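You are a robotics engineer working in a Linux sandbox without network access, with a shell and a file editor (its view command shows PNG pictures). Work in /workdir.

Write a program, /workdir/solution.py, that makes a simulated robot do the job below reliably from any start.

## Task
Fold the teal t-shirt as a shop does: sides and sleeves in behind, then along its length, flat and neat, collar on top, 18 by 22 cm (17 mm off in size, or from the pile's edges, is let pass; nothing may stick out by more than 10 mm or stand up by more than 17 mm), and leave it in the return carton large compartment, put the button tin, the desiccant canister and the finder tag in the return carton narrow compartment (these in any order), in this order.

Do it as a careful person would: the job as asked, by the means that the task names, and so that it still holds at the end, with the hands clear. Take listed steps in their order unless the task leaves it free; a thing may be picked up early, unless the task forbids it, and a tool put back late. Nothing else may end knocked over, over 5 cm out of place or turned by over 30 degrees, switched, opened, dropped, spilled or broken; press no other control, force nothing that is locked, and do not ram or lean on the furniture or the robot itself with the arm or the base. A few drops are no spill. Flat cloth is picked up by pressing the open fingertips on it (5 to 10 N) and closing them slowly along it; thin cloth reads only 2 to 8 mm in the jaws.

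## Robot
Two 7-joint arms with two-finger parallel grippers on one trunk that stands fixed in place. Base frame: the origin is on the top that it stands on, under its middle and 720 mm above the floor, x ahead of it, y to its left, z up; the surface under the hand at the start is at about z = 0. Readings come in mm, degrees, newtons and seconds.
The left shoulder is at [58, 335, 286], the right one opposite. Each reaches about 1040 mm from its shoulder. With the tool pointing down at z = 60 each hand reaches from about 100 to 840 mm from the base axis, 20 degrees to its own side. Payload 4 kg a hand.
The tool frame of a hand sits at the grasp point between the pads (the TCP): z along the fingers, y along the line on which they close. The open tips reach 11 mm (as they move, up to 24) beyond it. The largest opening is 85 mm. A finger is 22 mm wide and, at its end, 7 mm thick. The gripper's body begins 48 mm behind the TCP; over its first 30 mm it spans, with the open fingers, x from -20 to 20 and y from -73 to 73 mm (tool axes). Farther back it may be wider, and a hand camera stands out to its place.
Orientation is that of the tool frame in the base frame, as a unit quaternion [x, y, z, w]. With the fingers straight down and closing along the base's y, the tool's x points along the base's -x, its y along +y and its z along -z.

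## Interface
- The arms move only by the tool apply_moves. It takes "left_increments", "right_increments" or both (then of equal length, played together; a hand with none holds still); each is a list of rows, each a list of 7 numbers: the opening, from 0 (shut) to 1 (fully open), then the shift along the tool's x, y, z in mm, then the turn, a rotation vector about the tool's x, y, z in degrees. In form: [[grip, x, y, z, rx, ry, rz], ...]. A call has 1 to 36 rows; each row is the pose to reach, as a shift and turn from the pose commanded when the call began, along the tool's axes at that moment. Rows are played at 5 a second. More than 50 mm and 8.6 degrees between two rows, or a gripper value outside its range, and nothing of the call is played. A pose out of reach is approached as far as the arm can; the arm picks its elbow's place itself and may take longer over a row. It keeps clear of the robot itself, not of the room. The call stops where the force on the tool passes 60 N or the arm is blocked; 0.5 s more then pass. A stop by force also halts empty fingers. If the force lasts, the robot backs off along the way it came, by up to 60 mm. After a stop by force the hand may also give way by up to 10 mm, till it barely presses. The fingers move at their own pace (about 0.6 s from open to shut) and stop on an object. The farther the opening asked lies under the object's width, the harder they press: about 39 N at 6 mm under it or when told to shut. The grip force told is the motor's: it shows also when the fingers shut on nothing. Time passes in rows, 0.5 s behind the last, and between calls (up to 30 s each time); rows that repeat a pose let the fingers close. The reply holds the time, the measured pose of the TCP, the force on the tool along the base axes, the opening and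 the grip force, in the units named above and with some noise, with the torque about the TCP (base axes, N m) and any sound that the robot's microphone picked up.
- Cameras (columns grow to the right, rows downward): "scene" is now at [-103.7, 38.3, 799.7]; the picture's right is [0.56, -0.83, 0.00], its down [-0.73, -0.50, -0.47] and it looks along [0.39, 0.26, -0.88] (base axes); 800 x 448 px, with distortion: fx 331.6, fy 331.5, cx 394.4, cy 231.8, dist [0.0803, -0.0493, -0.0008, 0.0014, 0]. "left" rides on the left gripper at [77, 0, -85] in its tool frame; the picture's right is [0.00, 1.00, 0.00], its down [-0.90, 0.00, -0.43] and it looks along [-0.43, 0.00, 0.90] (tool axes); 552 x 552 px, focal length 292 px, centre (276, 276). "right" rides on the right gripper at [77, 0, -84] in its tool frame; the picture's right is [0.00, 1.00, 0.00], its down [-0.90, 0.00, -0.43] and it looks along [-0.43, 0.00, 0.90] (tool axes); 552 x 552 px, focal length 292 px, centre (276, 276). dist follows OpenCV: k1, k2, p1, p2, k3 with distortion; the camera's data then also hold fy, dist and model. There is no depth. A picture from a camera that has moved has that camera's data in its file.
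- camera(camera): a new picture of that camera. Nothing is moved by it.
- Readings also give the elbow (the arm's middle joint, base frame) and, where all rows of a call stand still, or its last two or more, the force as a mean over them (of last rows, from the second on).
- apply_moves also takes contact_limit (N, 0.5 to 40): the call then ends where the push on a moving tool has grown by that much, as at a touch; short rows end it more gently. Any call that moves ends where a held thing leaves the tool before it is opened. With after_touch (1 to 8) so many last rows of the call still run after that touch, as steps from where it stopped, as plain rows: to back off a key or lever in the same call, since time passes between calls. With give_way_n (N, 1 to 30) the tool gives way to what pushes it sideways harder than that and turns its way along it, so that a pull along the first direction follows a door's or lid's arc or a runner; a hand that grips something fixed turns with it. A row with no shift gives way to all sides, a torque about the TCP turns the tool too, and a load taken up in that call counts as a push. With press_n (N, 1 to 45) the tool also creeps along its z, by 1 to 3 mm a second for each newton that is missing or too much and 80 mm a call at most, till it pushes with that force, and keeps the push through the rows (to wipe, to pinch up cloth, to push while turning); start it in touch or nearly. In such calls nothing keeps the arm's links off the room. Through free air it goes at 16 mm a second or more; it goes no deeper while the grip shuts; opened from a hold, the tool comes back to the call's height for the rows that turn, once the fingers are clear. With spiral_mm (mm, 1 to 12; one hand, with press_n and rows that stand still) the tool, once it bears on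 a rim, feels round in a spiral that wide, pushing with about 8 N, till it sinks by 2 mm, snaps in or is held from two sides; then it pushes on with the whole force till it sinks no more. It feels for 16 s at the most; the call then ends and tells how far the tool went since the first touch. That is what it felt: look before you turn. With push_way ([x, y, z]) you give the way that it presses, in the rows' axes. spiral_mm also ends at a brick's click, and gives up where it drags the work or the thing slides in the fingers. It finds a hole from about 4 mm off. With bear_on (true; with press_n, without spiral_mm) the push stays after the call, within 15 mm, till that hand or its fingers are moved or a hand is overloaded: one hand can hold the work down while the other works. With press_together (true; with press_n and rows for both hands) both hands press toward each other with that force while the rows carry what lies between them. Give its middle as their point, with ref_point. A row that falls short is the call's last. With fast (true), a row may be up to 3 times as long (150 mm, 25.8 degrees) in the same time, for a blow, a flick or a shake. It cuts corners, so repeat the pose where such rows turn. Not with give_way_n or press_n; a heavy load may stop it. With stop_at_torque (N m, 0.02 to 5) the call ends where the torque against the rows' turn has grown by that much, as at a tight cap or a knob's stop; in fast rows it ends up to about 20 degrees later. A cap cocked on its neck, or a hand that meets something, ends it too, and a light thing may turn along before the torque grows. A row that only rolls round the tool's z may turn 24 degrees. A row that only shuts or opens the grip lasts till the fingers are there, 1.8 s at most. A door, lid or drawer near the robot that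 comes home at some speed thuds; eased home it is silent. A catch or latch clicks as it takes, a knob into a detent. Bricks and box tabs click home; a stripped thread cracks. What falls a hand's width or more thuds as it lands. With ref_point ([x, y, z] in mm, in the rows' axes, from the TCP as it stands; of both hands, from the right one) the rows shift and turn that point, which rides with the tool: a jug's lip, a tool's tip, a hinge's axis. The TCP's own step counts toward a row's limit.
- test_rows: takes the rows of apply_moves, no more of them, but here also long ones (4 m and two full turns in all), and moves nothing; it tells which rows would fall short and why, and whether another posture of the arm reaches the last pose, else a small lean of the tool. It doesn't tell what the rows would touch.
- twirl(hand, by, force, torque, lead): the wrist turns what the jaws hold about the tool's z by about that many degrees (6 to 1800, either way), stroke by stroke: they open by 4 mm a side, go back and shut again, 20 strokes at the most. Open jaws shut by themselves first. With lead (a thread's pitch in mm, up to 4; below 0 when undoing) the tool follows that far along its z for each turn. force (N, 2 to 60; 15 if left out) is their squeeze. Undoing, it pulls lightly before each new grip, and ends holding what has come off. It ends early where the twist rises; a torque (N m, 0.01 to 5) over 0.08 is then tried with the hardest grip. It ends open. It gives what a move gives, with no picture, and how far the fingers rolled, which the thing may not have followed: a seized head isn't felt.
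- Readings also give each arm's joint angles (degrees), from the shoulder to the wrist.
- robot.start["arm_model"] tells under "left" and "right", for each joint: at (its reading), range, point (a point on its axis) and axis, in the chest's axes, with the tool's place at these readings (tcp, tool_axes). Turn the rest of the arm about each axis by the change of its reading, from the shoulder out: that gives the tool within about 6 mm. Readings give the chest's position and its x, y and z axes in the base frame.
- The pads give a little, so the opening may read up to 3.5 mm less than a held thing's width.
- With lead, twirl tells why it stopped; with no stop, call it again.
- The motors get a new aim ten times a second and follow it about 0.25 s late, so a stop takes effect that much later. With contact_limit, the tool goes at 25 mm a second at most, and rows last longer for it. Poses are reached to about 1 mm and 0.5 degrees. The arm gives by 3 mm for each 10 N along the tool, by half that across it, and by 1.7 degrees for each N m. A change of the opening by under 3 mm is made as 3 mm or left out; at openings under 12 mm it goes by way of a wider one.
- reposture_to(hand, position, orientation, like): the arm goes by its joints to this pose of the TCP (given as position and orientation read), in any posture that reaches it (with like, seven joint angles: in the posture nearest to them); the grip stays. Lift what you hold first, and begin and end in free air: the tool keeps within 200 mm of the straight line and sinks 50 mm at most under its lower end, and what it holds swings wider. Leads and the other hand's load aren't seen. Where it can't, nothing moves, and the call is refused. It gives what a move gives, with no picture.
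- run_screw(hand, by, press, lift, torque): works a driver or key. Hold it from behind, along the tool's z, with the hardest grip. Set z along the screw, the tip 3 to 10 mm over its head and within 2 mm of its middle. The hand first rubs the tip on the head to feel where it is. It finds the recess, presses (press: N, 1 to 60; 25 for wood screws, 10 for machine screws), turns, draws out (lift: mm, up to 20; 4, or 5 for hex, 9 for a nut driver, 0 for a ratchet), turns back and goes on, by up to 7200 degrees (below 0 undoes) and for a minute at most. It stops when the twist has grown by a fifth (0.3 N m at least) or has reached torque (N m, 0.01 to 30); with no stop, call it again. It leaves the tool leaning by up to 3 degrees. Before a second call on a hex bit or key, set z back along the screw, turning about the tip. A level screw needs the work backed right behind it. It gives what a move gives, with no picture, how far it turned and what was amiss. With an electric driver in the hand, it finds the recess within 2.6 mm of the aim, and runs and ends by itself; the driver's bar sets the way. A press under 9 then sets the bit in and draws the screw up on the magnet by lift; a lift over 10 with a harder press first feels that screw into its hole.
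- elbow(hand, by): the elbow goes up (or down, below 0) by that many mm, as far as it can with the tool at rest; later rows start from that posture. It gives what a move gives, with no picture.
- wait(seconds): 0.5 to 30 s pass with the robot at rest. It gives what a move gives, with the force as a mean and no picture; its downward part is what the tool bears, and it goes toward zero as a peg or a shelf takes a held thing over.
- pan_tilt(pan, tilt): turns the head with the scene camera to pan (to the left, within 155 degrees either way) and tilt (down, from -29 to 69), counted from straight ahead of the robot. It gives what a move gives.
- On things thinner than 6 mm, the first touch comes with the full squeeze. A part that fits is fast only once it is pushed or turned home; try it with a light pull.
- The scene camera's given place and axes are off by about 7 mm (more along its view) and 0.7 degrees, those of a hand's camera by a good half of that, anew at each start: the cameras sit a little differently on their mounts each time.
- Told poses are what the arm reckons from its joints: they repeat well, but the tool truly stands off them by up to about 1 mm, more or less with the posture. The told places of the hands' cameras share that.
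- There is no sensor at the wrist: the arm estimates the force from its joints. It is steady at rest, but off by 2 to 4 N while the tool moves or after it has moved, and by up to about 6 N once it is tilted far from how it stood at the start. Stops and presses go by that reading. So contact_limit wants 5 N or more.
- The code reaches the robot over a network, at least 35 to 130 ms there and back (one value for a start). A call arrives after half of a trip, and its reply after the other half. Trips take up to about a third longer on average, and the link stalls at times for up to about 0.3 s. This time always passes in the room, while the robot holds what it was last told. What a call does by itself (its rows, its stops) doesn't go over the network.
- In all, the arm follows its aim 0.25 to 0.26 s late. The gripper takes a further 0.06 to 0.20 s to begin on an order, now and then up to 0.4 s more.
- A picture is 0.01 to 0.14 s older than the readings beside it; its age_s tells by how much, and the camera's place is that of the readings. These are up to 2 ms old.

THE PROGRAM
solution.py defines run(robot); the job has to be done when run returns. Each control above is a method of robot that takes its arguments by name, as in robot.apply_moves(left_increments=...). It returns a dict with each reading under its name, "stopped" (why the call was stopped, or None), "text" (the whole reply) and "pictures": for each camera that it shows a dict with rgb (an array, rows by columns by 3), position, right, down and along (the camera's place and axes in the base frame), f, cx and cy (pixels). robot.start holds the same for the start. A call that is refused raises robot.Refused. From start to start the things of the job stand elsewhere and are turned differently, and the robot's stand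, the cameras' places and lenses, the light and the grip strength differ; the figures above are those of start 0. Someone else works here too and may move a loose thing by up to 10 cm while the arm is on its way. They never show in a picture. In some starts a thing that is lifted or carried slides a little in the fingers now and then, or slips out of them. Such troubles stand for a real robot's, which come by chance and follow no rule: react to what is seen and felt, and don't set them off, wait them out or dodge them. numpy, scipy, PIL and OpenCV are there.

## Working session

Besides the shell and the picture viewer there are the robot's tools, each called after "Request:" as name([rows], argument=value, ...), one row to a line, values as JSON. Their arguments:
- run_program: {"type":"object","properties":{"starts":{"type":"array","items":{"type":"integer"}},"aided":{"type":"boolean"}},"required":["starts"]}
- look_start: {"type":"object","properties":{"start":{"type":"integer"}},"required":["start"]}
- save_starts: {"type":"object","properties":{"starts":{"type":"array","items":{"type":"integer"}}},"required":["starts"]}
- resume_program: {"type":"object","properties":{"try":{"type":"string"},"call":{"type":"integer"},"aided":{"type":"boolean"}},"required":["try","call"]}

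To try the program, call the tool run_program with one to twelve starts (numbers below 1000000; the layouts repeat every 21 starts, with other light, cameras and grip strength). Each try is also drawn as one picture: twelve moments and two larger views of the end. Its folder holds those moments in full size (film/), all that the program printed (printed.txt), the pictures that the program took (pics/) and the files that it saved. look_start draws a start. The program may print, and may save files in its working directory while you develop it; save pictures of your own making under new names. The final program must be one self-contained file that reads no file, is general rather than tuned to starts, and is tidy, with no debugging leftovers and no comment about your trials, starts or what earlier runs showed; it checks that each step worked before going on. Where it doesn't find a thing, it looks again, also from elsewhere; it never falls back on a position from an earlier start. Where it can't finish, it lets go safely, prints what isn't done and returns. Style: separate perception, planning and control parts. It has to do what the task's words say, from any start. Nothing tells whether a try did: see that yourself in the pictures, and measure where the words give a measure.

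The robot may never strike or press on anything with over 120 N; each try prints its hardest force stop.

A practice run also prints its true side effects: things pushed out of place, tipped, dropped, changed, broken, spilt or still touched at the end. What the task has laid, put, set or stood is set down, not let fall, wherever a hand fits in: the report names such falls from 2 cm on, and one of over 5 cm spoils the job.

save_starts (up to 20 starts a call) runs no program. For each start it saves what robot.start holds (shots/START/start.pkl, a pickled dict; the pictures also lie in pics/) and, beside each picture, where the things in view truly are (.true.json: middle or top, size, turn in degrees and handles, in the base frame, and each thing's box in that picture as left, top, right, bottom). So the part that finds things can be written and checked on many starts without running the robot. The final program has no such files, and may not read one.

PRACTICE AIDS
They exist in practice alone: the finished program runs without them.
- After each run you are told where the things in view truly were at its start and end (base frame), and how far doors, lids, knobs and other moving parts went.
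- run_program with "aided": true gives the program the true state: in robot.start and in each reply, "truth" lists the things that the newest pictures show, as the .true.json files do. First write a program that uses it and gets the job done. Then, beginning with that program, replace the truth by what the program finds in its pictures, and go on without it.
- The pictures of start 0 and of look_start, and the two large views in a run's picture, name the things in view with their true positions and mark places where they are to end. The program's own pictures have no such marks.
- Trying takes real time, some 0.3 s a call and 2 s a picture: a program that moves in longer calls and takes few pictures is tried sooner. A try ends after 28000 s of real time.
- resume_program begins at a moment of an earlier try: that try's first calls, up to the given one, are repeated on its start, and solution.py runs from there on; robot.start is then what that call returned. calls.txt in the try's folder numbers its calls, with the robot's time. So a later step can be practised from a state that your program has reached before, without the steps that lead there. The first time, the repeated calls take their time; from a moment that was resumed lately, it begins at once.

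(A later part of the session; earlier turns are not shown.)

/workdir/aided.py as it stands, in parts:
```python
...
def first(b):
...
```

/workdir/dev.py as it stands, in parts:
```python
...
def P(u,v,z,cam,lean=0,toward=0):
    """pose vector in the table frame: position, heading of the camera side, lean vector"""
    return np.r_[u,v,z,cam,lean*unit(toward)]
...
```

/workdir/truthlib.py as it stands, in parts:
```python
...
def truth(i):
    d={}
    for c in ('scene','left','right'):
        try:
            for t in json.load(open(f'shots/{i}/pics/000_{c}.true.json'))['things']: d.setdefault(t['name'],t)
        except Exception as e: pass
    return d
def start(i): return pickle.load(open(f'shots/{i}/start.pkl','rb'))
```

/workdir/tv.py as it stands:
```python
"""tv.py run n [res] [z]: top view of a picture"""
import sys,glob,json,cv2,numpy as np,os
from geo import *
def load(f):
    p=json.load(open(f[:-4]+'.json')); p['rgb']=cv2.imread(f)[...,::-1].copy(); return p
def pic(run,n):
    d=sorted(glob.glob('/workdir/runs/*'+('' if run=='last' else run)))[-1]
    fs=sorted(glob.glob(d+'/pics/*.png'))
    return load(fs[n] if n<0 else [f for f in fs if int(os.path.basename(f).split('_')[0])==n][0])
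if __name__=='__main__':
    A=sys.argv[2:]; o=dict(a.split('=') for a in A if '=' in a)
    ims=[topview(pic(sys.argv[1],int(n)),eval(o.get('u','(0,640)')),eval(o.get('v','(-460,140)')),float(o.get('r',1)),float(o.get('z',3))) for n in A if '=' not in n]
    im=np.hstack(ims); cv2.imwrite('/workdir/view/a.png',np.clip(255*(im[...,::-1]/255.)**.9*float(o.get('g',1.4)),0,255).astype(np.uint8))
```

```bash
mkdir -p /workdir/src && cd /workdir && cat > src/a_head.py <<'E'
"""Folds a teal t-shirt, lays it in the return carton and puts three small things beside it.

Lengths are in mm and angles in degrees. The work frame has its origin under the robot, u along
the wall behind the counter, v away from that wall and z up.
"""
from collections import namedtuple

import cv2
import numpy as np
from scipy import ndimage, optimize
from scipy.spatial.transform import Rotation

LEFT, RIGHT = "left", "right"
SIDE = {LEFT: 1, RIGHT: -1}

# Half of the flat shirt's outline, from the middle of the hem; the collar lies toward -y.
HEM_CORNER, ARMPIT, CUFF_FOOT, CUFF = (160, 0), (160, -255), (200, -255), (244, -340)
SHOULDER, COLLAR = (130, -390), (50, -428)
PILE_SIZE = np.array([180.0, 220.0])

CARTON_SIZE, CARTON_HEIGHT, CARTON_FLOOR = np.array([226.0, 330.0]), 36.0, 4.0
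DIVIDER, LARGE_MIDDLE, NARROW_MIDDLE = 102.0, -30.5, 133.0  # along the carton, from its middle
LARGE_SIZE, NARROW_SIZE = np.array([220.0, 263.0]), np.array([220.0, 58.0])

Thing = namedtuple("Thing", "name colour length width height slot")
THINGS = (Thing("button tin", "red", 37, 37, 20, -66),
          Thing("desiccant canister", "white", 26, 26, 34, 70),
          Thing("finder tag", "orange", 50, 28, 21, 4))


class Setback(Exception):
    """A step did not work, or what it needs was not found."""


# ------------------------------------------------------------------------------------- geometry

def unit(angle):
    return np.stack([np.cos(np.radians(angle)), np.sin(np.radians(angle))], -1)


def heading(vector):
    return float(np.degrees(np.arctan2(vector[1], vector[0])))


def length(vectors):
    return np.linalg.norm(vectors, axis=-1)


def wrapped(angle, period=360):
    return (angle + period / 2) % period - period / 2


def turned(points, angle):
    x, y = unit(angle)
    return np.asarray(points, float) @ np.array([[x, y], [-y, x]])


def polyline(corners, gap=12):
    """Evenly spaced points along the lines between the corners."""
    corners = np.asarray(corners, float)
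    return np.vstack([np.linspace(a, b, int(length(b - a) / gap) + 1, endpoint=False)
                      for a, b in zip(corners, corners[1:])] + [corners[-1:]])


def rectangle(size):
    return np.array([(1, 1), (-1, 1), (-1, -1), (1, -1), (1, 1)]) * np.asarray(size) / 2


class Frame:
    """A place and a direction on the counter."""

    def __init__(self, origin, angle):
        self.origin, self.angle = np.asarray(origin, float), float(angle)

    def world(self, points):
        return self.origin + turned(points, self.angle)

    def local(self, points):
        return turned(np.asarray(points) - self.origin, -self.angle)


E
cat > src/b_perception.py <<'E'
# ----------------------------------------------------------------------------------- perception

class Picture:
    """A camera's picture with the camera's place in the work frame.

    `error` is how far the camera sees things off at 500 mm, along its picture's right and down.
    """

    def __init__(self, data, to_work, error=(0, 0)):
        self.rgb = cv2.GaussianBlur(data["rgb"].astype(np.float32), (0, 0), 0.6)
        self.axes = to_work.apply([data["right"], data["down"], data["along"]])
        self.position = to_work.apply(data["position"]) - np.dot(error, self.axes[:2]) / 2
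        self.focal = np.array([data["f"], data.get("fy") or data["f"]])
        self.middle = np.array([data["cx"], data["cy"]]) + self.focal * error / 1000
        self.distortion = data.get("dist")

    def colours(self, points, height):
        """The colours seen at a grid of points (u, v) at that height; black where out of view."""
        rays = (np.dstack([points, np.full(points.shape[:2], height)]) - self.position) @ self.axes.T
        x, y = (rays[..., axis] / np.maximum(rays[..., 2], 1) for axis in (0, 1))
        square = x * x + y * y
        if self.distortion is not None:
            k1, k2, p1, p2, k3 = self.distortion
            radial = 1 + square * (k1 + square * (k2 + square * k3))
            x, y = (x * radial + 2 * p1 * x * y + p2 * (square + 2 * x * x),
                    y * radial + 2 * p2 * x * y + p1 * (square + 2 * y * y))
        pixels = np.where(square[..., None] < 2.5, np.dstack([x, y]) * self.focal + self.middle, -9)
        return cv2.remap(self.rgb, pixels.astype(np.float32), None, cv2.INTER_LINEAR)


class TopView:
    """A picture as seen from straight above at one height, with a cell for each mm."""

    def __init__(self, picture, height, middle, size):
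        self.corner = np.round(np.asarray(middle) - np.asarray(size) / 2)
        self.grid = np.dstack(np.meshgrid(np.arange(size[0]), np.arange(size[1]))) + self.corner
        self.red, self.green, self.blue = np.moveaxis(picture.colours(self.grid, height), -1, 0)
        self.seen = self.green > 0

    def mask(self, colour):
        red, green, blue = self.red, self.green, self.blue
        if colour == "teal":
            return ((green + blue) / 2 - red > (red + green + blue) / 15 + 4) & (green > 0.8 * blue)
        if colour == "red":
            return (red > 1.5 * green + 5) & (green - blue < 0.4 * (red - green))
        if colour == "white":
            return (blue > 1.85 * np.median(blue[self.seen])) & (red < 1.3 * blue)
        return (green - blue > 0.17 * (green + blue) + 2) & (red > 0.85 * green)

    def within(self, frame, size):
        return (abs(frame.local(self.grid)) < np.asarray(size) / 2).all(-1)

    def at(self, field, points):
        cells = np.moveaxis(np.asarray(points) - self.corner, -1, 0)[::-1]
        return ndimage.map_coordinates(field, cells, order=1, mode="nearest")


def patches(mask, least):
    """The connected patches of a mask with at least that area, holes filled, largest first."""
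    mask = cv2.morphologyEx(mask.astype(np.uint8), cv2.MORPH_OPEN, np.ones((3, 3), np.uint8))
    rims = cv2.findContours(mask, cv2.RETR_EXTERNAL, cv2.CHAIN_APPROX_NONE)[0]
    for rim in sorted(rims, key=cv2.contourArea, reverse=True):
        if cv2.contourArea(rim) >= least:
            yield cv2.drawContours(np.zeros_like(mask), [rim], 0, 1, cv2.FILLED) > 0, rim[:, 0]


class Outline:
    """One patch of a top view."""

    def __init__(self, view, mask, rim):
        self.view, self.mask = view, mask
        self.points, self.rim = view.grid[mask], rim + view.corner
        self.middle = self.points.mean(0)
        inside, outside = (cv2.distanceTransform(part.astype(np.uint8), cv2.DIST_L2, 5)
                           for part in (mask, ~mask))
        self.depths = inside - outside

    def depth(self, points):
        """How far the points lie inside the rim; below 0 outside."""
        return self.view.at(self.depths, points)

    def fit(self, edges, inner, angles=range(-180, 180, 6)):
        """The frame that lays `edges` on the rim with `inner` covered, and the mean miss."""
        def misses(points):
            depth = self.depth(points)
            depth[..., len(edges):] = np.minimum(depth[..., len(edges):], 0)
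            return depth

        def rough(angle):
            placed = turned(shape, angle)
            origins = self.rim[::7] - placed[0]
            cost = np.minimum(abs(misses(origins[:, None] + placed)), 30).sum(1)
            return cost.min(), *origins[cost.argmin()], angle

        shape = np.vstack([edges, inner])
        best = optimize.least_squares(lambda x: misses(Frame(x[:2], x[2]).world(shape)),
                                      min(map(rough, angles))[1:], loss="soft_l1", f_scale=3,
                                      x_scale=(1, 1, 0.3), diff_step=1e-3, max_nfev=30)
        return Frame(best.x[:2], wrapped(best.x[2])), abs(best.fun).sum() / len(edges)

    def box(self, about=0):
        """Frame and size of the smallest rectangle round the patch, its x nearest to `about`."""
        middle, _, angle = cv2.minAreaRect(self.rim.astype(np.float32))
        frame = Frame(middle, about + wrapped(angle - about, 90))
        return frame, np.ptp(frame.local(self.rim), axis=0) + 1


def find_wall(picture, angles, distances):
    """Direction of the wall's foot and its distance to the right of the robot's middle."""
    def contrast(angle):
        feet = np.dstack(np.meshgrid(np.arange(-200, 900, 20), -distances))
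        wall, counter = (picture.colours(turned(feet + (0, shift), angle), 0)[..., 1:].sum(-1)
                         for shift in (-gap, gap))
        step = np.clip(np.log((wall + 1) / (counter + 1)), -0.1, 0.8)
        return (step * (wall > 0) * (counter > 0)).sum(1)

    gap = 1.5 * (distances[1] - distances[0])
    scores = np.array([contrast(angle) for angle in angles])
    angle, distance = np.unravel_index(scores.argmax(), scores.shape)
    if scores.max() < 3:
        raise Setback("the wall behind the counter is not in view")
    return angles[angle], distances[distance]


def find_carton(picture, middle, size):
    """The carton's frame; its y points to the narrow compartment."""
    view = TopView(picture, CARTON_HEIGHT, middle, size)
    edges, inner = polyline(rectangle(CARTON_SIZE)), polyline(rectangle(CARTON_SIZE / 2), 50)
    fits = [Outline(view, *patch).fit(edges, inner, range(-90, 90, 5))
            for patch in patches(view.mask("orange"), 0.6 * CARTON_SIZE.prod())]
    fits = [(miss, frame) for frame, miss in fits if miss < 25]
    if not fits:
        raise Setback("the return carton is not in view")
    frame = min(fits, key=lambda fit: fit[0])[1]
    across = np.dstack(np.meshgrid(np.arange(-80, 81, 8), DIVIDER + np.arange(-16, 17)))
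    ridges = [abs(np.diff(view.at(view.green, frame.world(end * across)).mean(1), 2)).sum()
              for end in (1, -1)]
    return frame if ridges[0] > ridges[1] else Frame(frame.origin, wrapped(frame.angle + 180))


def find_thing(picture, thing, middle, size, carton):
    """The frame of a small thing outside the carton, its x along the thing, or None."""
    view = TopView(picture, thing.height / 2, middle, size)
    mask = view.mask(thing.colour) & ~view.within(carton, CARTON_SIZE + 8)
    if thing.colour == "white":
        for colour in ("red", "orange"):
            for patch, _ in patches(view.mask(colour), 300):
                mask &= ~patch
    elif thing.colour == "orange":
        mask &= ~view.mask("red")
    found = []
    for patch in patches(mask, 0.5 * thing.length * thing.width):
        outline = Outline(view, *patch)
        frame, extent = outline.box()
        excess = np.sort(extent) - (thing.width, thing.length)
        around = (outline.depths > -10) & (outline.depths < -4)
        on_counter = np.mean((view.red > 1.08 * view.blue)[around]) > 0.5
        if on_counter and excess.min() > -7 and excess.max() < 0.7 * thing.height + 5:
            angle = frame.angle + 90 * (extent[1] > extent[0])
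            found.append((abs(excess).sum(), Frame(frame.origin, angle)))
    return min(found, key=lambda match: match[0])[1] if found else None


class Shirt(Outline):
    """The shirt as it shows from above."""

    def __init__(self, picture, height, middle, size):
        view = TopView(picture, height, middle, size)
        patch = next(patches(view.mask("teal"), 8000), None)
        if patch is None:
            raise Setback("the t-shirt is not in view")
        super().__init__(view, *patch)
        self.shows_print = (view.mask("orange") & self.mask).sum() > 120

    def edge(self, frame, axis, sign, at, half=6):
        """How far the cloth reaches along a signed axis of the frame, in a band about `at`."""
        rim = frame.local(self.rim)
        band = rim[abs(rim[:, 1 - axis] - at) <= half, axis]
        if not len(band):
            raise Setback("the t-shirt's edge is not where it should be")
        return sign * (sign * band).max()

    def corner(self, frame, near, outward, within=50):
        """The outermost point of the rim near a point of the frame, in that frame, or None."""
        rim = frame.local(self.rim)
        rim = rim[length(rim - near) < within]
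        return rim[np.argmax(rim @ outward)] if len(rim) else None

    def tip(self, scores):
        """The best scored point of the rim, and the heading from there into the cloth."""
        point = self.rim[np.argmax(scores)]
        return point, heading(self.points[length(self.points - point) < 45].mean(0) - point)

    def pointedness(self):
        """For each point of the rim, the share of bare counter round it."""
        return 1 - self.view.at(cv2.GaussianBlur(self.mask.astype(np.float32), (0, 0), 18), self.rim)

    def body(self):
        """Frame of the spread shirt, whatever its sleeves do, and the mean and worst miss."""
        half = np.vstack([polyline([HEM_CORNER, (ARMPIT[0], ARMPIT[1] + 25)]),
                          polyline([(6, 0), HEM_CORNER])[:-1], polyline([SHOULDER, COLLAR])])
        edges = np.vstack([half, half * (-1, 1)])
        inner = polyline([(-130, -300), (130, -300)], 40)
        frame, miss = self.fit(edges, inner)
        return frame, miss, abs(self.depth(frame.world(edges))).max()

    def flank(self, side):
        """Frame of the shirt by one flank and its sleeve alone, and the mean miss."""
        edges = polyline([HEM_CORNER, ARMPIT, CUFF_FOOT, CUFF, SHOULDER])
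        inner = polyline([(140, -70), (90, -240), (200, -310), (40, -370)], 40)
        return self.fit(edges * (side, 1), inner * (side, 1))


E
cat src/a_head.py src/b_perception.py > perc.py
cat > t1.py <<'E'
import time,glob,numpy as np,truthlib as T
from perc import *
from tv import load
I=Rotation.identity(); W=Rotation.from_euler('z',-45,degrees=True)
for i in range(24):
    s=T.start(i); t0=time.time()
    a,d=find_wall(Picture(s['pictures']['scene'],I),np.arange(-90,90,1.),np.arange(250,750,6.))
    t1=time.time(); R=Rotation.from_euler('z',-a,degrees=True)
    try:
        c=find_carton(Picture(s['pictures']['scene'],R),(500,-d+380),(1100,760)); tr=R.apply(T.truth(i)['return carton large compartment']['top'])[:2]
        o=(c.world((0,LARGE_MIDDLE))-tr).round(),round(c.angle+a-45,1)
    except Setback as e: o=e
    print(i,a,d,o,round(t1-t0,2),round(time.time()-t1,2))
for i in (0,1,2,3,4,5,6,7,8,14,17,19):
    p=Picture(load(f'runs/025_start{i}/pics/002_left.png'),W); t=T.truth(i); tr=W.apply(t['return carton large compartment']['top'])[:2]
    c=find_carton(p,tr+(0,30),(420,520)); o=[(c.world((0,LARGE_MIDDLE))-tr).round(1),round(c.angle,1)]
    for th in THINGS:
        f=find_thing(p,th,c.origin+(-80,100),(640,420),c); o+=[None if f is None else (f.origin-W.apply(t[th.name]['centre'])[:2]).round(1)]
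    o+=[round(wrapped(f.angle-t[th.name]['yaw']+45+90,180),1)]
    o+=[find_wall(p,np.arange(-3,3.1,.5),np.arange(410,490,2.))]
    print(i,*o)
E
python t1.py
```

```text
0 46.0 466.0 (array([-12., -12.]), np.float64(-0.1)) 0.11 0.14
1 45.0 448.0 (array([-3.,  1.]), np.float64(0.5)) 0.11 0.09
2 45.0 442.0 (array([-30.,  -6.]), np.float64(-1.7)) 0.11 0.09
3 46.0 466.0 (array([-33., -12.]), np.float64(0.2)) 0.11 0.09
4 45.0 448.0 (array([-6., -5.]), np.float64(-0.9)) 0.11 0.09
5 45.0 460.0 (array([-25., -12.]), np.float64(-1.1)) 0.11 0.09
6 44.0 448.0 (array([-22., -14.]), np.float64(-0.6)) 0.11 0.1
7 46.0 454.0 (array([-13.,  -4.]), np.float64(-0.5)) 0.11 0.09
8 45.0 448.0 (array([-16.,  -2.]), np.float64(0.4)) 0.11 0.09
9 45.0 460.0 (array([ 1., -2.]), np.float64(-0.3)) 0.11 0.09
10 46.0 448.0 (array([-20.,   4.]), np.float64(-0.7)) 0.11 0.1
11 45.0 460.0 (array([-22., -19.]), np.float64(-1.0)) 0.11 0.09
12 46.0 442.0 (array([-27.,   5.]), np.float64(-0.4)) 0.11 0.09
13 46.0 442.0 (array([-29.,   8.]), np.float64(-2.1)) 0.11 0.09
14 45.0 448.0 (array([-8., -7.]), np.float64(-0.1)) 0.11 0.09
15 45.0 436.0 (array([-17.,  -0.]), np.float64(-1.5)) 0.11 0.08
16 46.0 430.0 (array([-23.,  12.]), np.float64(-1.1)) 0.11 0.08
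17 45.0 442.0 (array([6., 4.]), np.float64(0.1)) 0.11 0.09
18 45.0 460.0 (array([ -1., -10.]), np.float64(-0.0)) 0.11 0.09
19 44.0 442.0 (array([-13., -11.]), np.float64(-1.1)) 0.11 0.09
20 44.0 436.0 (array([-16.,  -4.]), np.float64(-0.3)) 0.11 0.09
21 44.0 448.0 (array([-5., -9.]), np.float64(-0.1)) 0.11 0.12
22 46.0 442.0 (array([-18.,   8.]), np.float64(-0.4)) 0.11 0.09
23 46.0 454.0 (array([-1.,  7.]), np.float64(-0.1)) 0.11 0.09
0 [-3.2  4.3] 0.1 [-6.5  5.8] [-2.   9.3] [-2.3  6.9] 0.1 (np.float64(0.5), np.float64(446.0))
1 [-3.3  2.6] -0.0 [-0.5  1.7] [0.8 4.5] [-1.5  1.2] -0.9 (np.float64(0.0), np.float64(434.0))
2 [-2.4  4.2] 0.0 [-3.4  5.7] [ 1.2 11.4] [-0.7  6. ] 0.5 (np.float64(0.0), np.float64(438.0))
3 [1.4 1.9] 0.3 [3.3 0.3] [4.1 3.5] [1.4 1.3] 0.0 (np.float64(0.0), np.float64(440.0))
4 [-4.1  4.4] 0.3 [-5.2  4.6] [-2.9  9.7] [-2.8  7.5] 0.3 (np.float64(1.0), np.float64(440.0))
5 [-2.7 -3.1] -0.4 [ 2.2 -5. ] [ 3.4 -2.5] [-1.6 -6.9] -0.7 (np.float64(1.5), np.float64(442.0))
6 [-3.8  3.8] 0.1 None [-1.7  7.2] [-5.   1.7] 0.2 (np.float64(0.0), np.float64(430.0))
7 [ 2. -5.] 0.2 [ 1.3 -4.7] [-91.5  14.2] [ 2.6 -4.2] 0.8 (np.float64(0.5), np.float64(448.0))
8 [-0.7  6.1] 0.1 [-2.4  5.6] [ 3.7 11. ] [-0.1  8. ] 1.1 (np.float64(0.5), np.float64(448.0))
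14 [-2.8  3.1] -0.3 [-6.6  4.1] [ 0.2 10.5] [0.4 4.5] -0.7 (np.float64(0.0), np.float64(448.0))
17 [-4.2 -5.2] -0.1 [ 1.8 -4.6] [ 2. -4.] [-2. -8.] -0.7 (np.float64(1.0), np.float64(438.0))
19 [-1.5  1.3] -0.2 [-1.8  2.2] [0.1 7.5] [1.2 1.6] 0.2 (np.float64(-0.5), np.float64(436.0))
```

```bash
cd /workdir && python - <<'E'
import re
s=open('src/b_perception.py').read()
s=s.replace('''        red, green, blue = self.red, self.green, self.blue
        if colour == "teal":''','''        red, green, blue = self.red, self.green, self.blue
        counter = np.median(green[self.seen]) if self.seen.any() else 255
        if colour == "teal":''')
s=s.replace('''(red > 1.5 * green + 5) & (green - blue''','''(red - green > 0.55 * counter) & (green - blue''')
s=s.replace('''(blue > 1.85 * np.median(blue[self.seen])) &''','''(blue > 1.7 * counter) &''')
open('src/b_perception.py','w').write(s)
E
cat src/a_head.py src/b_perception.py > perc.py; python t1.py | tail -12
cat > t2.py <<'E'
import time,glob,sys,numpy as np
from perc import *
from tv import load
W=Rotation.from_euler('z',-45,degrees=True)
def draw(f,res=2):
    t0=time.time(); s=Shirt(Picture(load(f),W),3,(300,-180),(700,580))
    fr,m,w=s.body(); L=s.flank(1); R=s.flank(-1); t=time.time()-t0
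    v=s.view; im=np.dstack([v.blue,v.green,v.red]); im=np.clip(im*110/np.median(im[im>0]),0,255).astype(np.uint8).copy()
    def pl(F,pts,c): cv2.polylines(im,[(F.world(np.array(pts,float))-v.corner).astype(np.int32)],False,c,2)
    H=np.array([(0,0),HEM_CORNER,ARMPIT,CUFF_FOOT,CUFF,SHOULDER,COLLAR])
    if m<25: pl(fr,H,(255,255,255)); pl(fr,H*(-1,1),(255,255,255))
    if L[1]<10: pl(L[0],H[1:6],(0,0,255))
    if R[1]<10: pl(R[0],H[1:6]*(-1,1),(0,255,255))
    im=cv2.resize(im[::-1],None,fx=1/res,fy=1/res,interpolation=cv2.INTER_AREA)
    n=f.split('/'); cv2.putText(im,f"{n[1].replace('_start','/')}:{n[-1][:3]} B{m:.1f}/{w:.0f} L{L[1]:.1f} R{R[1]:.1f} p{int(s.shows_print)}",(3,14),0,.45,(0,255,255))
    cv2.putText(im,f"{fr.angle:.0f} {L[0].angle:.0f} {R[0].angle:.0f} {t:.1f}s",(3,30),0,.45,(0,255,255)); return im
if __name__=='__main__':
    T=[draw(f,2.3) for f in sys.argv[1:]]; c=5
    while len(T)%c: T.append(0*T[0])
    cv2.imwrite('view/a.png',np.vstack([np.hstack(T[i:i+c]) for i in range(0,len(T),c)]))
E
ls runs/012*/pics/*left.png runs/013*/pics/*left.png runs/023*/pics/*left.png runs/024*/pics/*left.png | tr '\n' ' '
```

```text
0 [-3.2  4.3] 0.1 [-6.5  6.8] [-2.5  9.8] [-2.3  6.9] 0.1 (np.float64(0.5), np.float64(446.0))
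1 [-3.3  2.6] -0.0 [0.2 2.9] [0.4 2.8] [-1.5  1.2] -0.9 (np.float64(0.0), np.float64(434.0))
2 [-2.4  4.2] 0.0 [-3.7  7.1] [ 1.6 11.5] [-0.7  6. ] 0.5 (np.float64(0.0), np.float64(438.0))
3 [1.4 1.9] 0.3 [3.3 0.8] [3.7 3.4] [1.4 1.3] 0.0 (np.float64(0.0), np.float64(440.0))
4 [-4.1  4.4] 0.3 [-5.4  3.9] [-3.2 10. ] [-2.8  7.5] 0.3 (np.float64(1.0), np.float64(440.0))
5 [-2.7 -3.1] -0.4 [ 1.7 -4. ] [ 3.5 -2. ] [-1.6 -6.9] -0.7 (np.float64(1.5), np.float64(442.0))
6 [-3.8  3.8] 0.1 [-2.3  3.4] [-1.2  7.2] [-5.   1.7] 0.2 (np.float64(0.0), np.float64(430.0))
7 [ 2. -5.] 0.2 [ 1.3 -3.7] [2.4 0.6] [ 2.6 -4.2] 0.8 (np.float64(0.5), np.float64(448.0))
8 [-0.7  6.1] 0.1 [-2.4  6.1] [ 3.7 11.6] [-0.1  8. ] 1.1 (np.float64(0.5), np.float64(448.0))
14 [-2.8  3.1] -0.3 [-6.6  4.1] [ 0.1 10.5] [0.4 4.5] -0.7 (np.float64(0.0), np.float64(448.0))
17 [-4.2 -5.2] -0.1 [ 1.8 -4.1] [ 1.5 -3.4] [-2. -8.] -0.7 (np.float64(1.0), np.float64(438.0))
19 [-1.5  1.3] -0.2 [-2.3  3.7] [-1.5  7.7] [1.2 1.6] 0.2 (np.float64(-0.5), np.float64(436.0))
runs/012_start1/pics/089_left.png runs/012_start1/pics/101_left.png runs/012_start1/pics/109_left.png runs/013_start1/pics/111_left.png runs/013_start1/pics/112_left.png runs/013_start1/pics/121_left.png runs/013_start1/pics/130_left.png runs/013_start1/pics/132_left.png runs/013_start1/pics/134_left.png runs/023_start1/pics/127_left.png runs/023_start1/pics/128_left.png runs/023_start1/pics/138_left.png runs/023_start1/pics/148_left.png runs/024_start1/pics/106_left.png 
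```

```bash
cd /workdir && python t2.py runs/025_start{0,1,2,3,4,5,6,7,8,14,17,19}/pics/027_left.png runs/012_start1/pics/{089,101,109}_left.png runs/023_start1/pics/{127,138,148}_left.png runs/024_start1/pics/106_left.png runs/013_start1/pics/111_left.png
```

```text
(no output)
```

View /workdir/view/a.png

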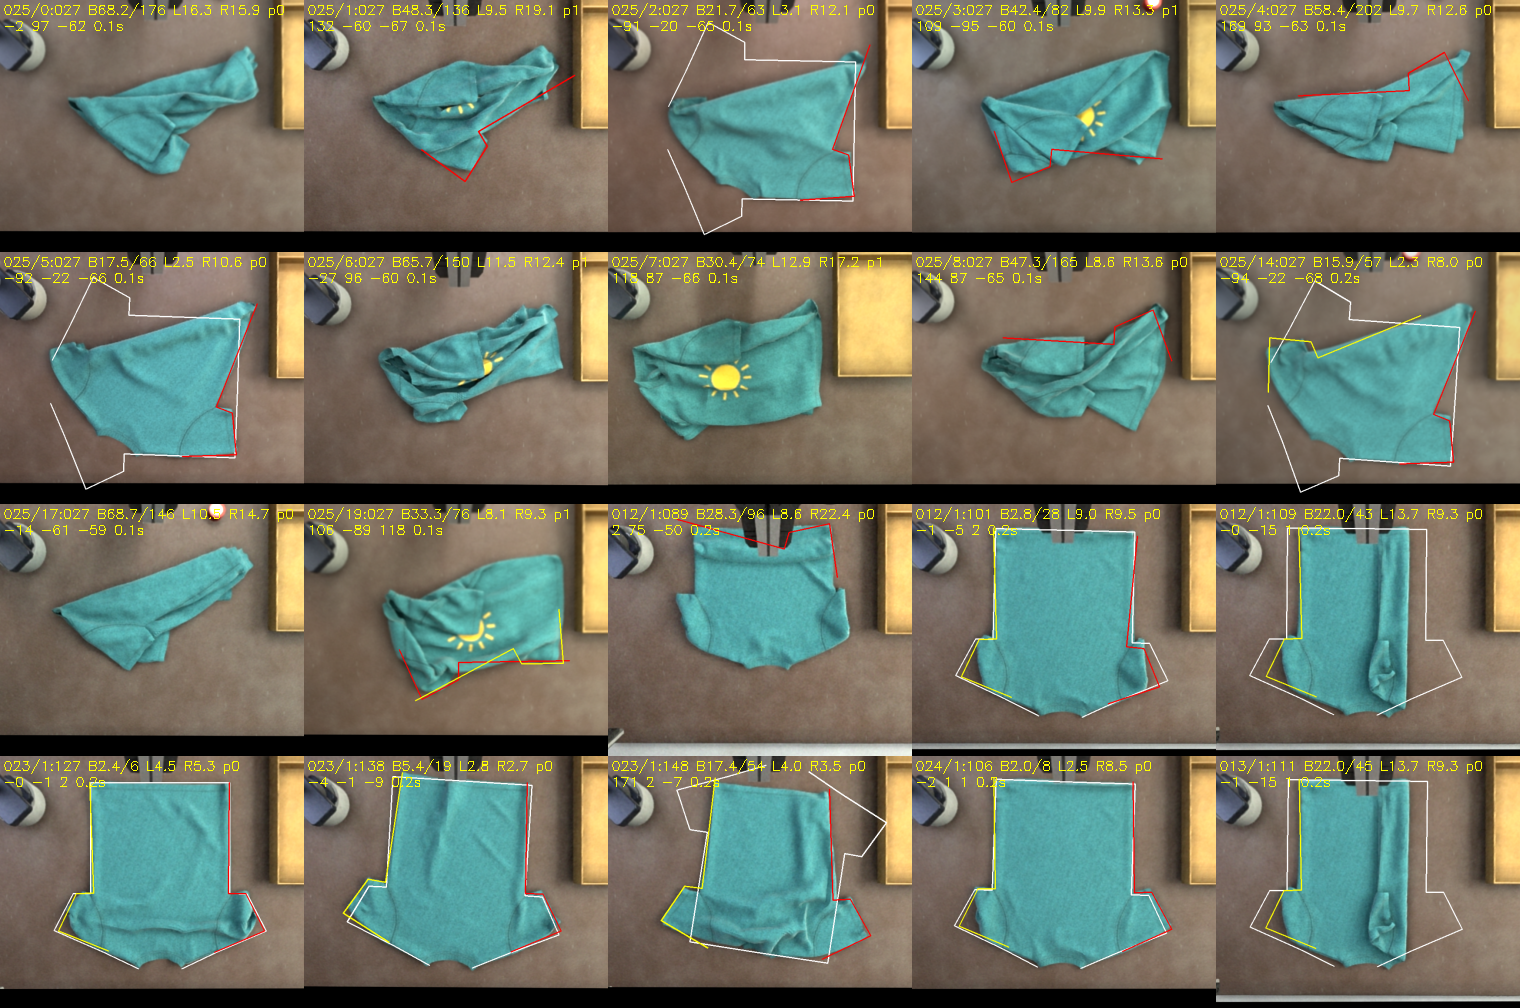

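```bash
cd /workdir && for r in 012 013 018 019 020 021 022 023 024; do echo "#### $r"; tail -n +3 runs/${r}_start1/solution.py; done; cut -c1-170 runs/018_start1/log.txt | head -30
```

```text
#### 012
def run(robot):
    b=Bot(robot); b.grip['left']=0
    hem(b)
    pair(b,[(-120,250,10),(-385,470,35)],half=145,step=42,hold=2,tag='hang'); b.cam('scene')
    pair(b,[(-360,430,33),(10,50,5),(35,30,0)],half=145,step=45)
    b.release(); m=b.look(); report(m)
    c=np.mean(m.row(-100)); log('c',c)
    side(b,m,1,c); m=b.look(); report(m)
#### 013
def run(robot):
    b=Bot(robot); b.grip['left']=0; b.grip['right']=.35
    m=Map(b.cam('left')); c=299
    side(b,m,-1,c); m=b.look(at=(300,-150)); report(m)
    length(b,m,c); m=b.look(at=(300,-240),H=400); report(m)
    stereo(b,(300,-240))
#### 018
def run(robot):
    b=Bot(robot); b.grip['left']=0; b.grip['right']=.4; i=variant()
    b.head(40,50)
    b.path(left=[Q('left',400,-220,230,0)],right=[Q('right',200,-220,200,0)],step=48)
    carry2(b,307,-172,cu=682,lean=[20,0][i])
    b.path(left=[Q('left',700,0,250,-90)],right=[Q('right',350,-200,250,0)],step=48)
    stereo(b,(680,-20),H=400)
#### 019
def run(robot):
    b=Bot(robot); b.grip['left']=0; b.grip['right']=.4; i=variant()
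    if i==0:
        for u,v in [(740,-55),(715,-30),(740,-140),(625,-140)]:
            b.path(step=48,left=[P(u,v,90,0),P(u,v,50,0),P(u,v,25+12,0),(None,None),P(u,v,90,0)],tag='pat'); b.cam('left')
        b.path(left=[Q('left',700,0,250,-90)],step=48)
        stereo(b,(680,-20),H=400)
    else:
        m=Map(b.cam('left'),z=8); length2(b,m,304)
        m=b.look(at=(300,-60),H=480); report(m)
        stereo(b,(300,-60),H=480)
#### 020
def run(robot):
    b=Bot(robot); b.grip['left']=0; b.grip['right']=.4; i=variant()
    if i==0:
        for u,v in [(740,-55),(715,-30),(740,-140),(625,-140)]:
            b.path(step=48,left=[P(u,v,90,0),P(u,v,50,0),P(u,v,25+12,0),(None,None),P(u,v,90,0)],tag='pat'); b.cam('left')
        b.path(left=[Q('left',700,0,250,-90)],step=48)
        stereo(b,(680,-20),H=400)
    else:
        m=Map(b.cam('left'),z=8); length2(b,m,304)
        m=b.look(at=(300,-60),H=480); report(m)
        stereo(b,(300,-60),H=480)
#### 021
def run(robot):
    b=Bot(robot); b.grip['left']=0; b.grip['right']=.5
    m=Map(b.cam('left')); c=299
    sidelay(b,m,1,c,300,1); m=b.look(at=(300,-150)); report(m); c=np.mean(m.row(-80))
    sidelay(b,m,-1,c,300,-1); m=b.look(at=(300,-150)); report(m)
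#### 022
def run(robot):
    b=Bot(robot); b.grip['left']=0; b.grip['right']=.4; i=variant()
    if i==0:
        for k,v in enumerate((-148,-118,-88,-58,-28,2)):
            W=[]
            for u in ([635,660,705,730][::(-1)**k]):
                W+=[(P(u,v,62,90),.65),P(u,v,32,90),(None,None),P(u,v,58,90)]
            b.path(step=48,left=W,tag='pat'); b.cam('left')
        b.path(left=[Q('left',700,0,250,-90)],step=48)
        stereo(b,(680,-20),H=400)
    else:
        m=Map(b.cam('left')); c=317
        sidelay(b,m,1,c,315,1); m=b.look(at=(300,-150)); report(m); c=np.mean(m.row(-80))
        sidelay(b,m,-1,c,315,-1); m=b.look(at=(300,-150)); report(m)
#### 023
def run(robot):
    b=Bot(robot); b.grip['left']=0; b.grip['right']=.4; i=variant()
    if i==0:
        for k,v in enumerate((-148,-118,-88,-58,-28,2)):
            W=[]
            for u in ([635,660,705,730][::(-1)**k]):
                W+=[(P(u,v,62,90),.65),P(u,v,32,90),(None,None),P(u,v,58,90)]
            b.path(step=48,left=W,tag='pat'); b.cam('left')
        b.path(left=[Q('left',700,0,250,-90)],step=48)
        stereo(b,(680,-20),H=400)
    else:
        m=Map(b.cam('left')); c=317
        sidelay(b,m,1,c,315,1); m=b.look(at=(300,-150)); report(m); c=np.mean(m.row(-80))
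        sidelay(b,m,-1,c,315,-1); m=b.look(at=(300,-150)); report(m)
#### 024
def run(robot):
    b=Bot(robot); b.grip['left']=0; b.grip['right']=0
    pair(b,[(-150,470,10),(-160,440,10),(-385,215,35)],half=145,step=45,hold=2); b.cam('scene')
    pair(b,[(-385,470,35)],half=145,step=45,hold=2); b.cam('scene')
    pair(b,[(-360,430,33),(10,50,5),(35,30,0)],half=145,step=45)
    b.release(); m=b.look(at=(300,-150)); report(m)
VARIANT 1 23:11:13
[1    1 t=219.3] head L [369,-180,230,-90,1,-10] w0.0 F[1,2,0] | R [59,-331,220,0,0,0] w34.4 F[1,3,-2] 
[2    7 t=223.1]  L [401,-220,230,0,0,0] w0.0 F[0,1,0] | R [200,-220,200,0,0,0] w34.4 F[0,1,-1] 
[3    9 t=224.2]  L [367,-169,144,0,-8,0] w46.8 F[0,0,0] | R [247,-169,144,0,12,0] w47.2 F[1,0,0] 
[4   18 t=225.6] down L [367,-170,28,0,-8,-1] w48.4 F[1,-1,11] | R [248,-170,29,0,12,0] w48.8 F[1,-2,9] 
[5  128 t=232.3] close L [367,-193,32,0,-8,0] w7.6 F[-1,3,14] | R [249,-192,33,0,13,0] w7.6 F[-1,5,8] 
   SHORT right [ 4.  2.  6. -0.  1.  0.] [63.6,37.1,8.6,119.1,-12.9,12.0,0.0]
   [6] scene [[268,-391,2],[335,-389,2],[361,-282,18],[264,-255,17]] neck [301,-366,2] top 32.0 open 0.26
[7  163 t=235.2] lift L [368,-291,307,0,-8,0] w6.4 F[-1,-1,0] | R [246,-293,301,0,12,0] w6.0 F[2,2,-1] 
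   [8] scene [[235,-301,74],[344,-296,75],[365,-296,164],[259,-300,183]] neck [313,-271,79] top 295.0 open 0.1
[9  194 t=238.8] carry L [743,46,305,0,-8,0] w6.4 F[0,0,1] | R [610,40,294,0,41,9] w4.8 F[2,0,-2] 
   SHORT right [  1.  -2. -11.  -0.  -1.  -0.] [74.2,54.6,16.4,37.2,-6.4,47.6,-22.3]
   [10] scene [[639,30,62],[724,38,72],[742,40,158],[649,30,172]] neck [692,72,78] top 292.0 open 0.1
[11  238 t=243.0] lay L [742,-139,40,0,-8,0] w6.4 F[0,1,2] | R [619,-142,45,0,21,6] w4.8 F[1,2,2] 
[12  254 t=244.6] release L [742,-140,130,0,-8,0] w34.4 F[1,0,-1] | R [618,-143,132,0,21,6] w34.0 F[1,1,-1] 
[13  258 t=247.6]  L [701,0,249,-90,0,0] w34.4 F[0,0,0] | R [350,-201,251,0,0,0] w34.0 F[1,2,0] 
[14  259 t=248.9] view L [611,41,303,-90,0,-10] w0.0 F[1,1,0] | R [351,-201,250,0,0,0] w34.0 F[0,1,-1] 
   [15] left [[612,22,6],[728,34,12],[738,-37,24],[643,-60,11]] neck [684,45,6] top 49.0 open 0.26
[16  262 t=250.1] view L [751,42,302,-90,-1,-10] w0.0 F[0,1,2] | R [351,-201,251,0,0,0] w34.0 F[0,2,-1] 
   [17] left [[612,22,6],[728,34,12],[738,-37,24],[643,-60,11]] neck [684,45,6] top 49.0 open 0.26
```

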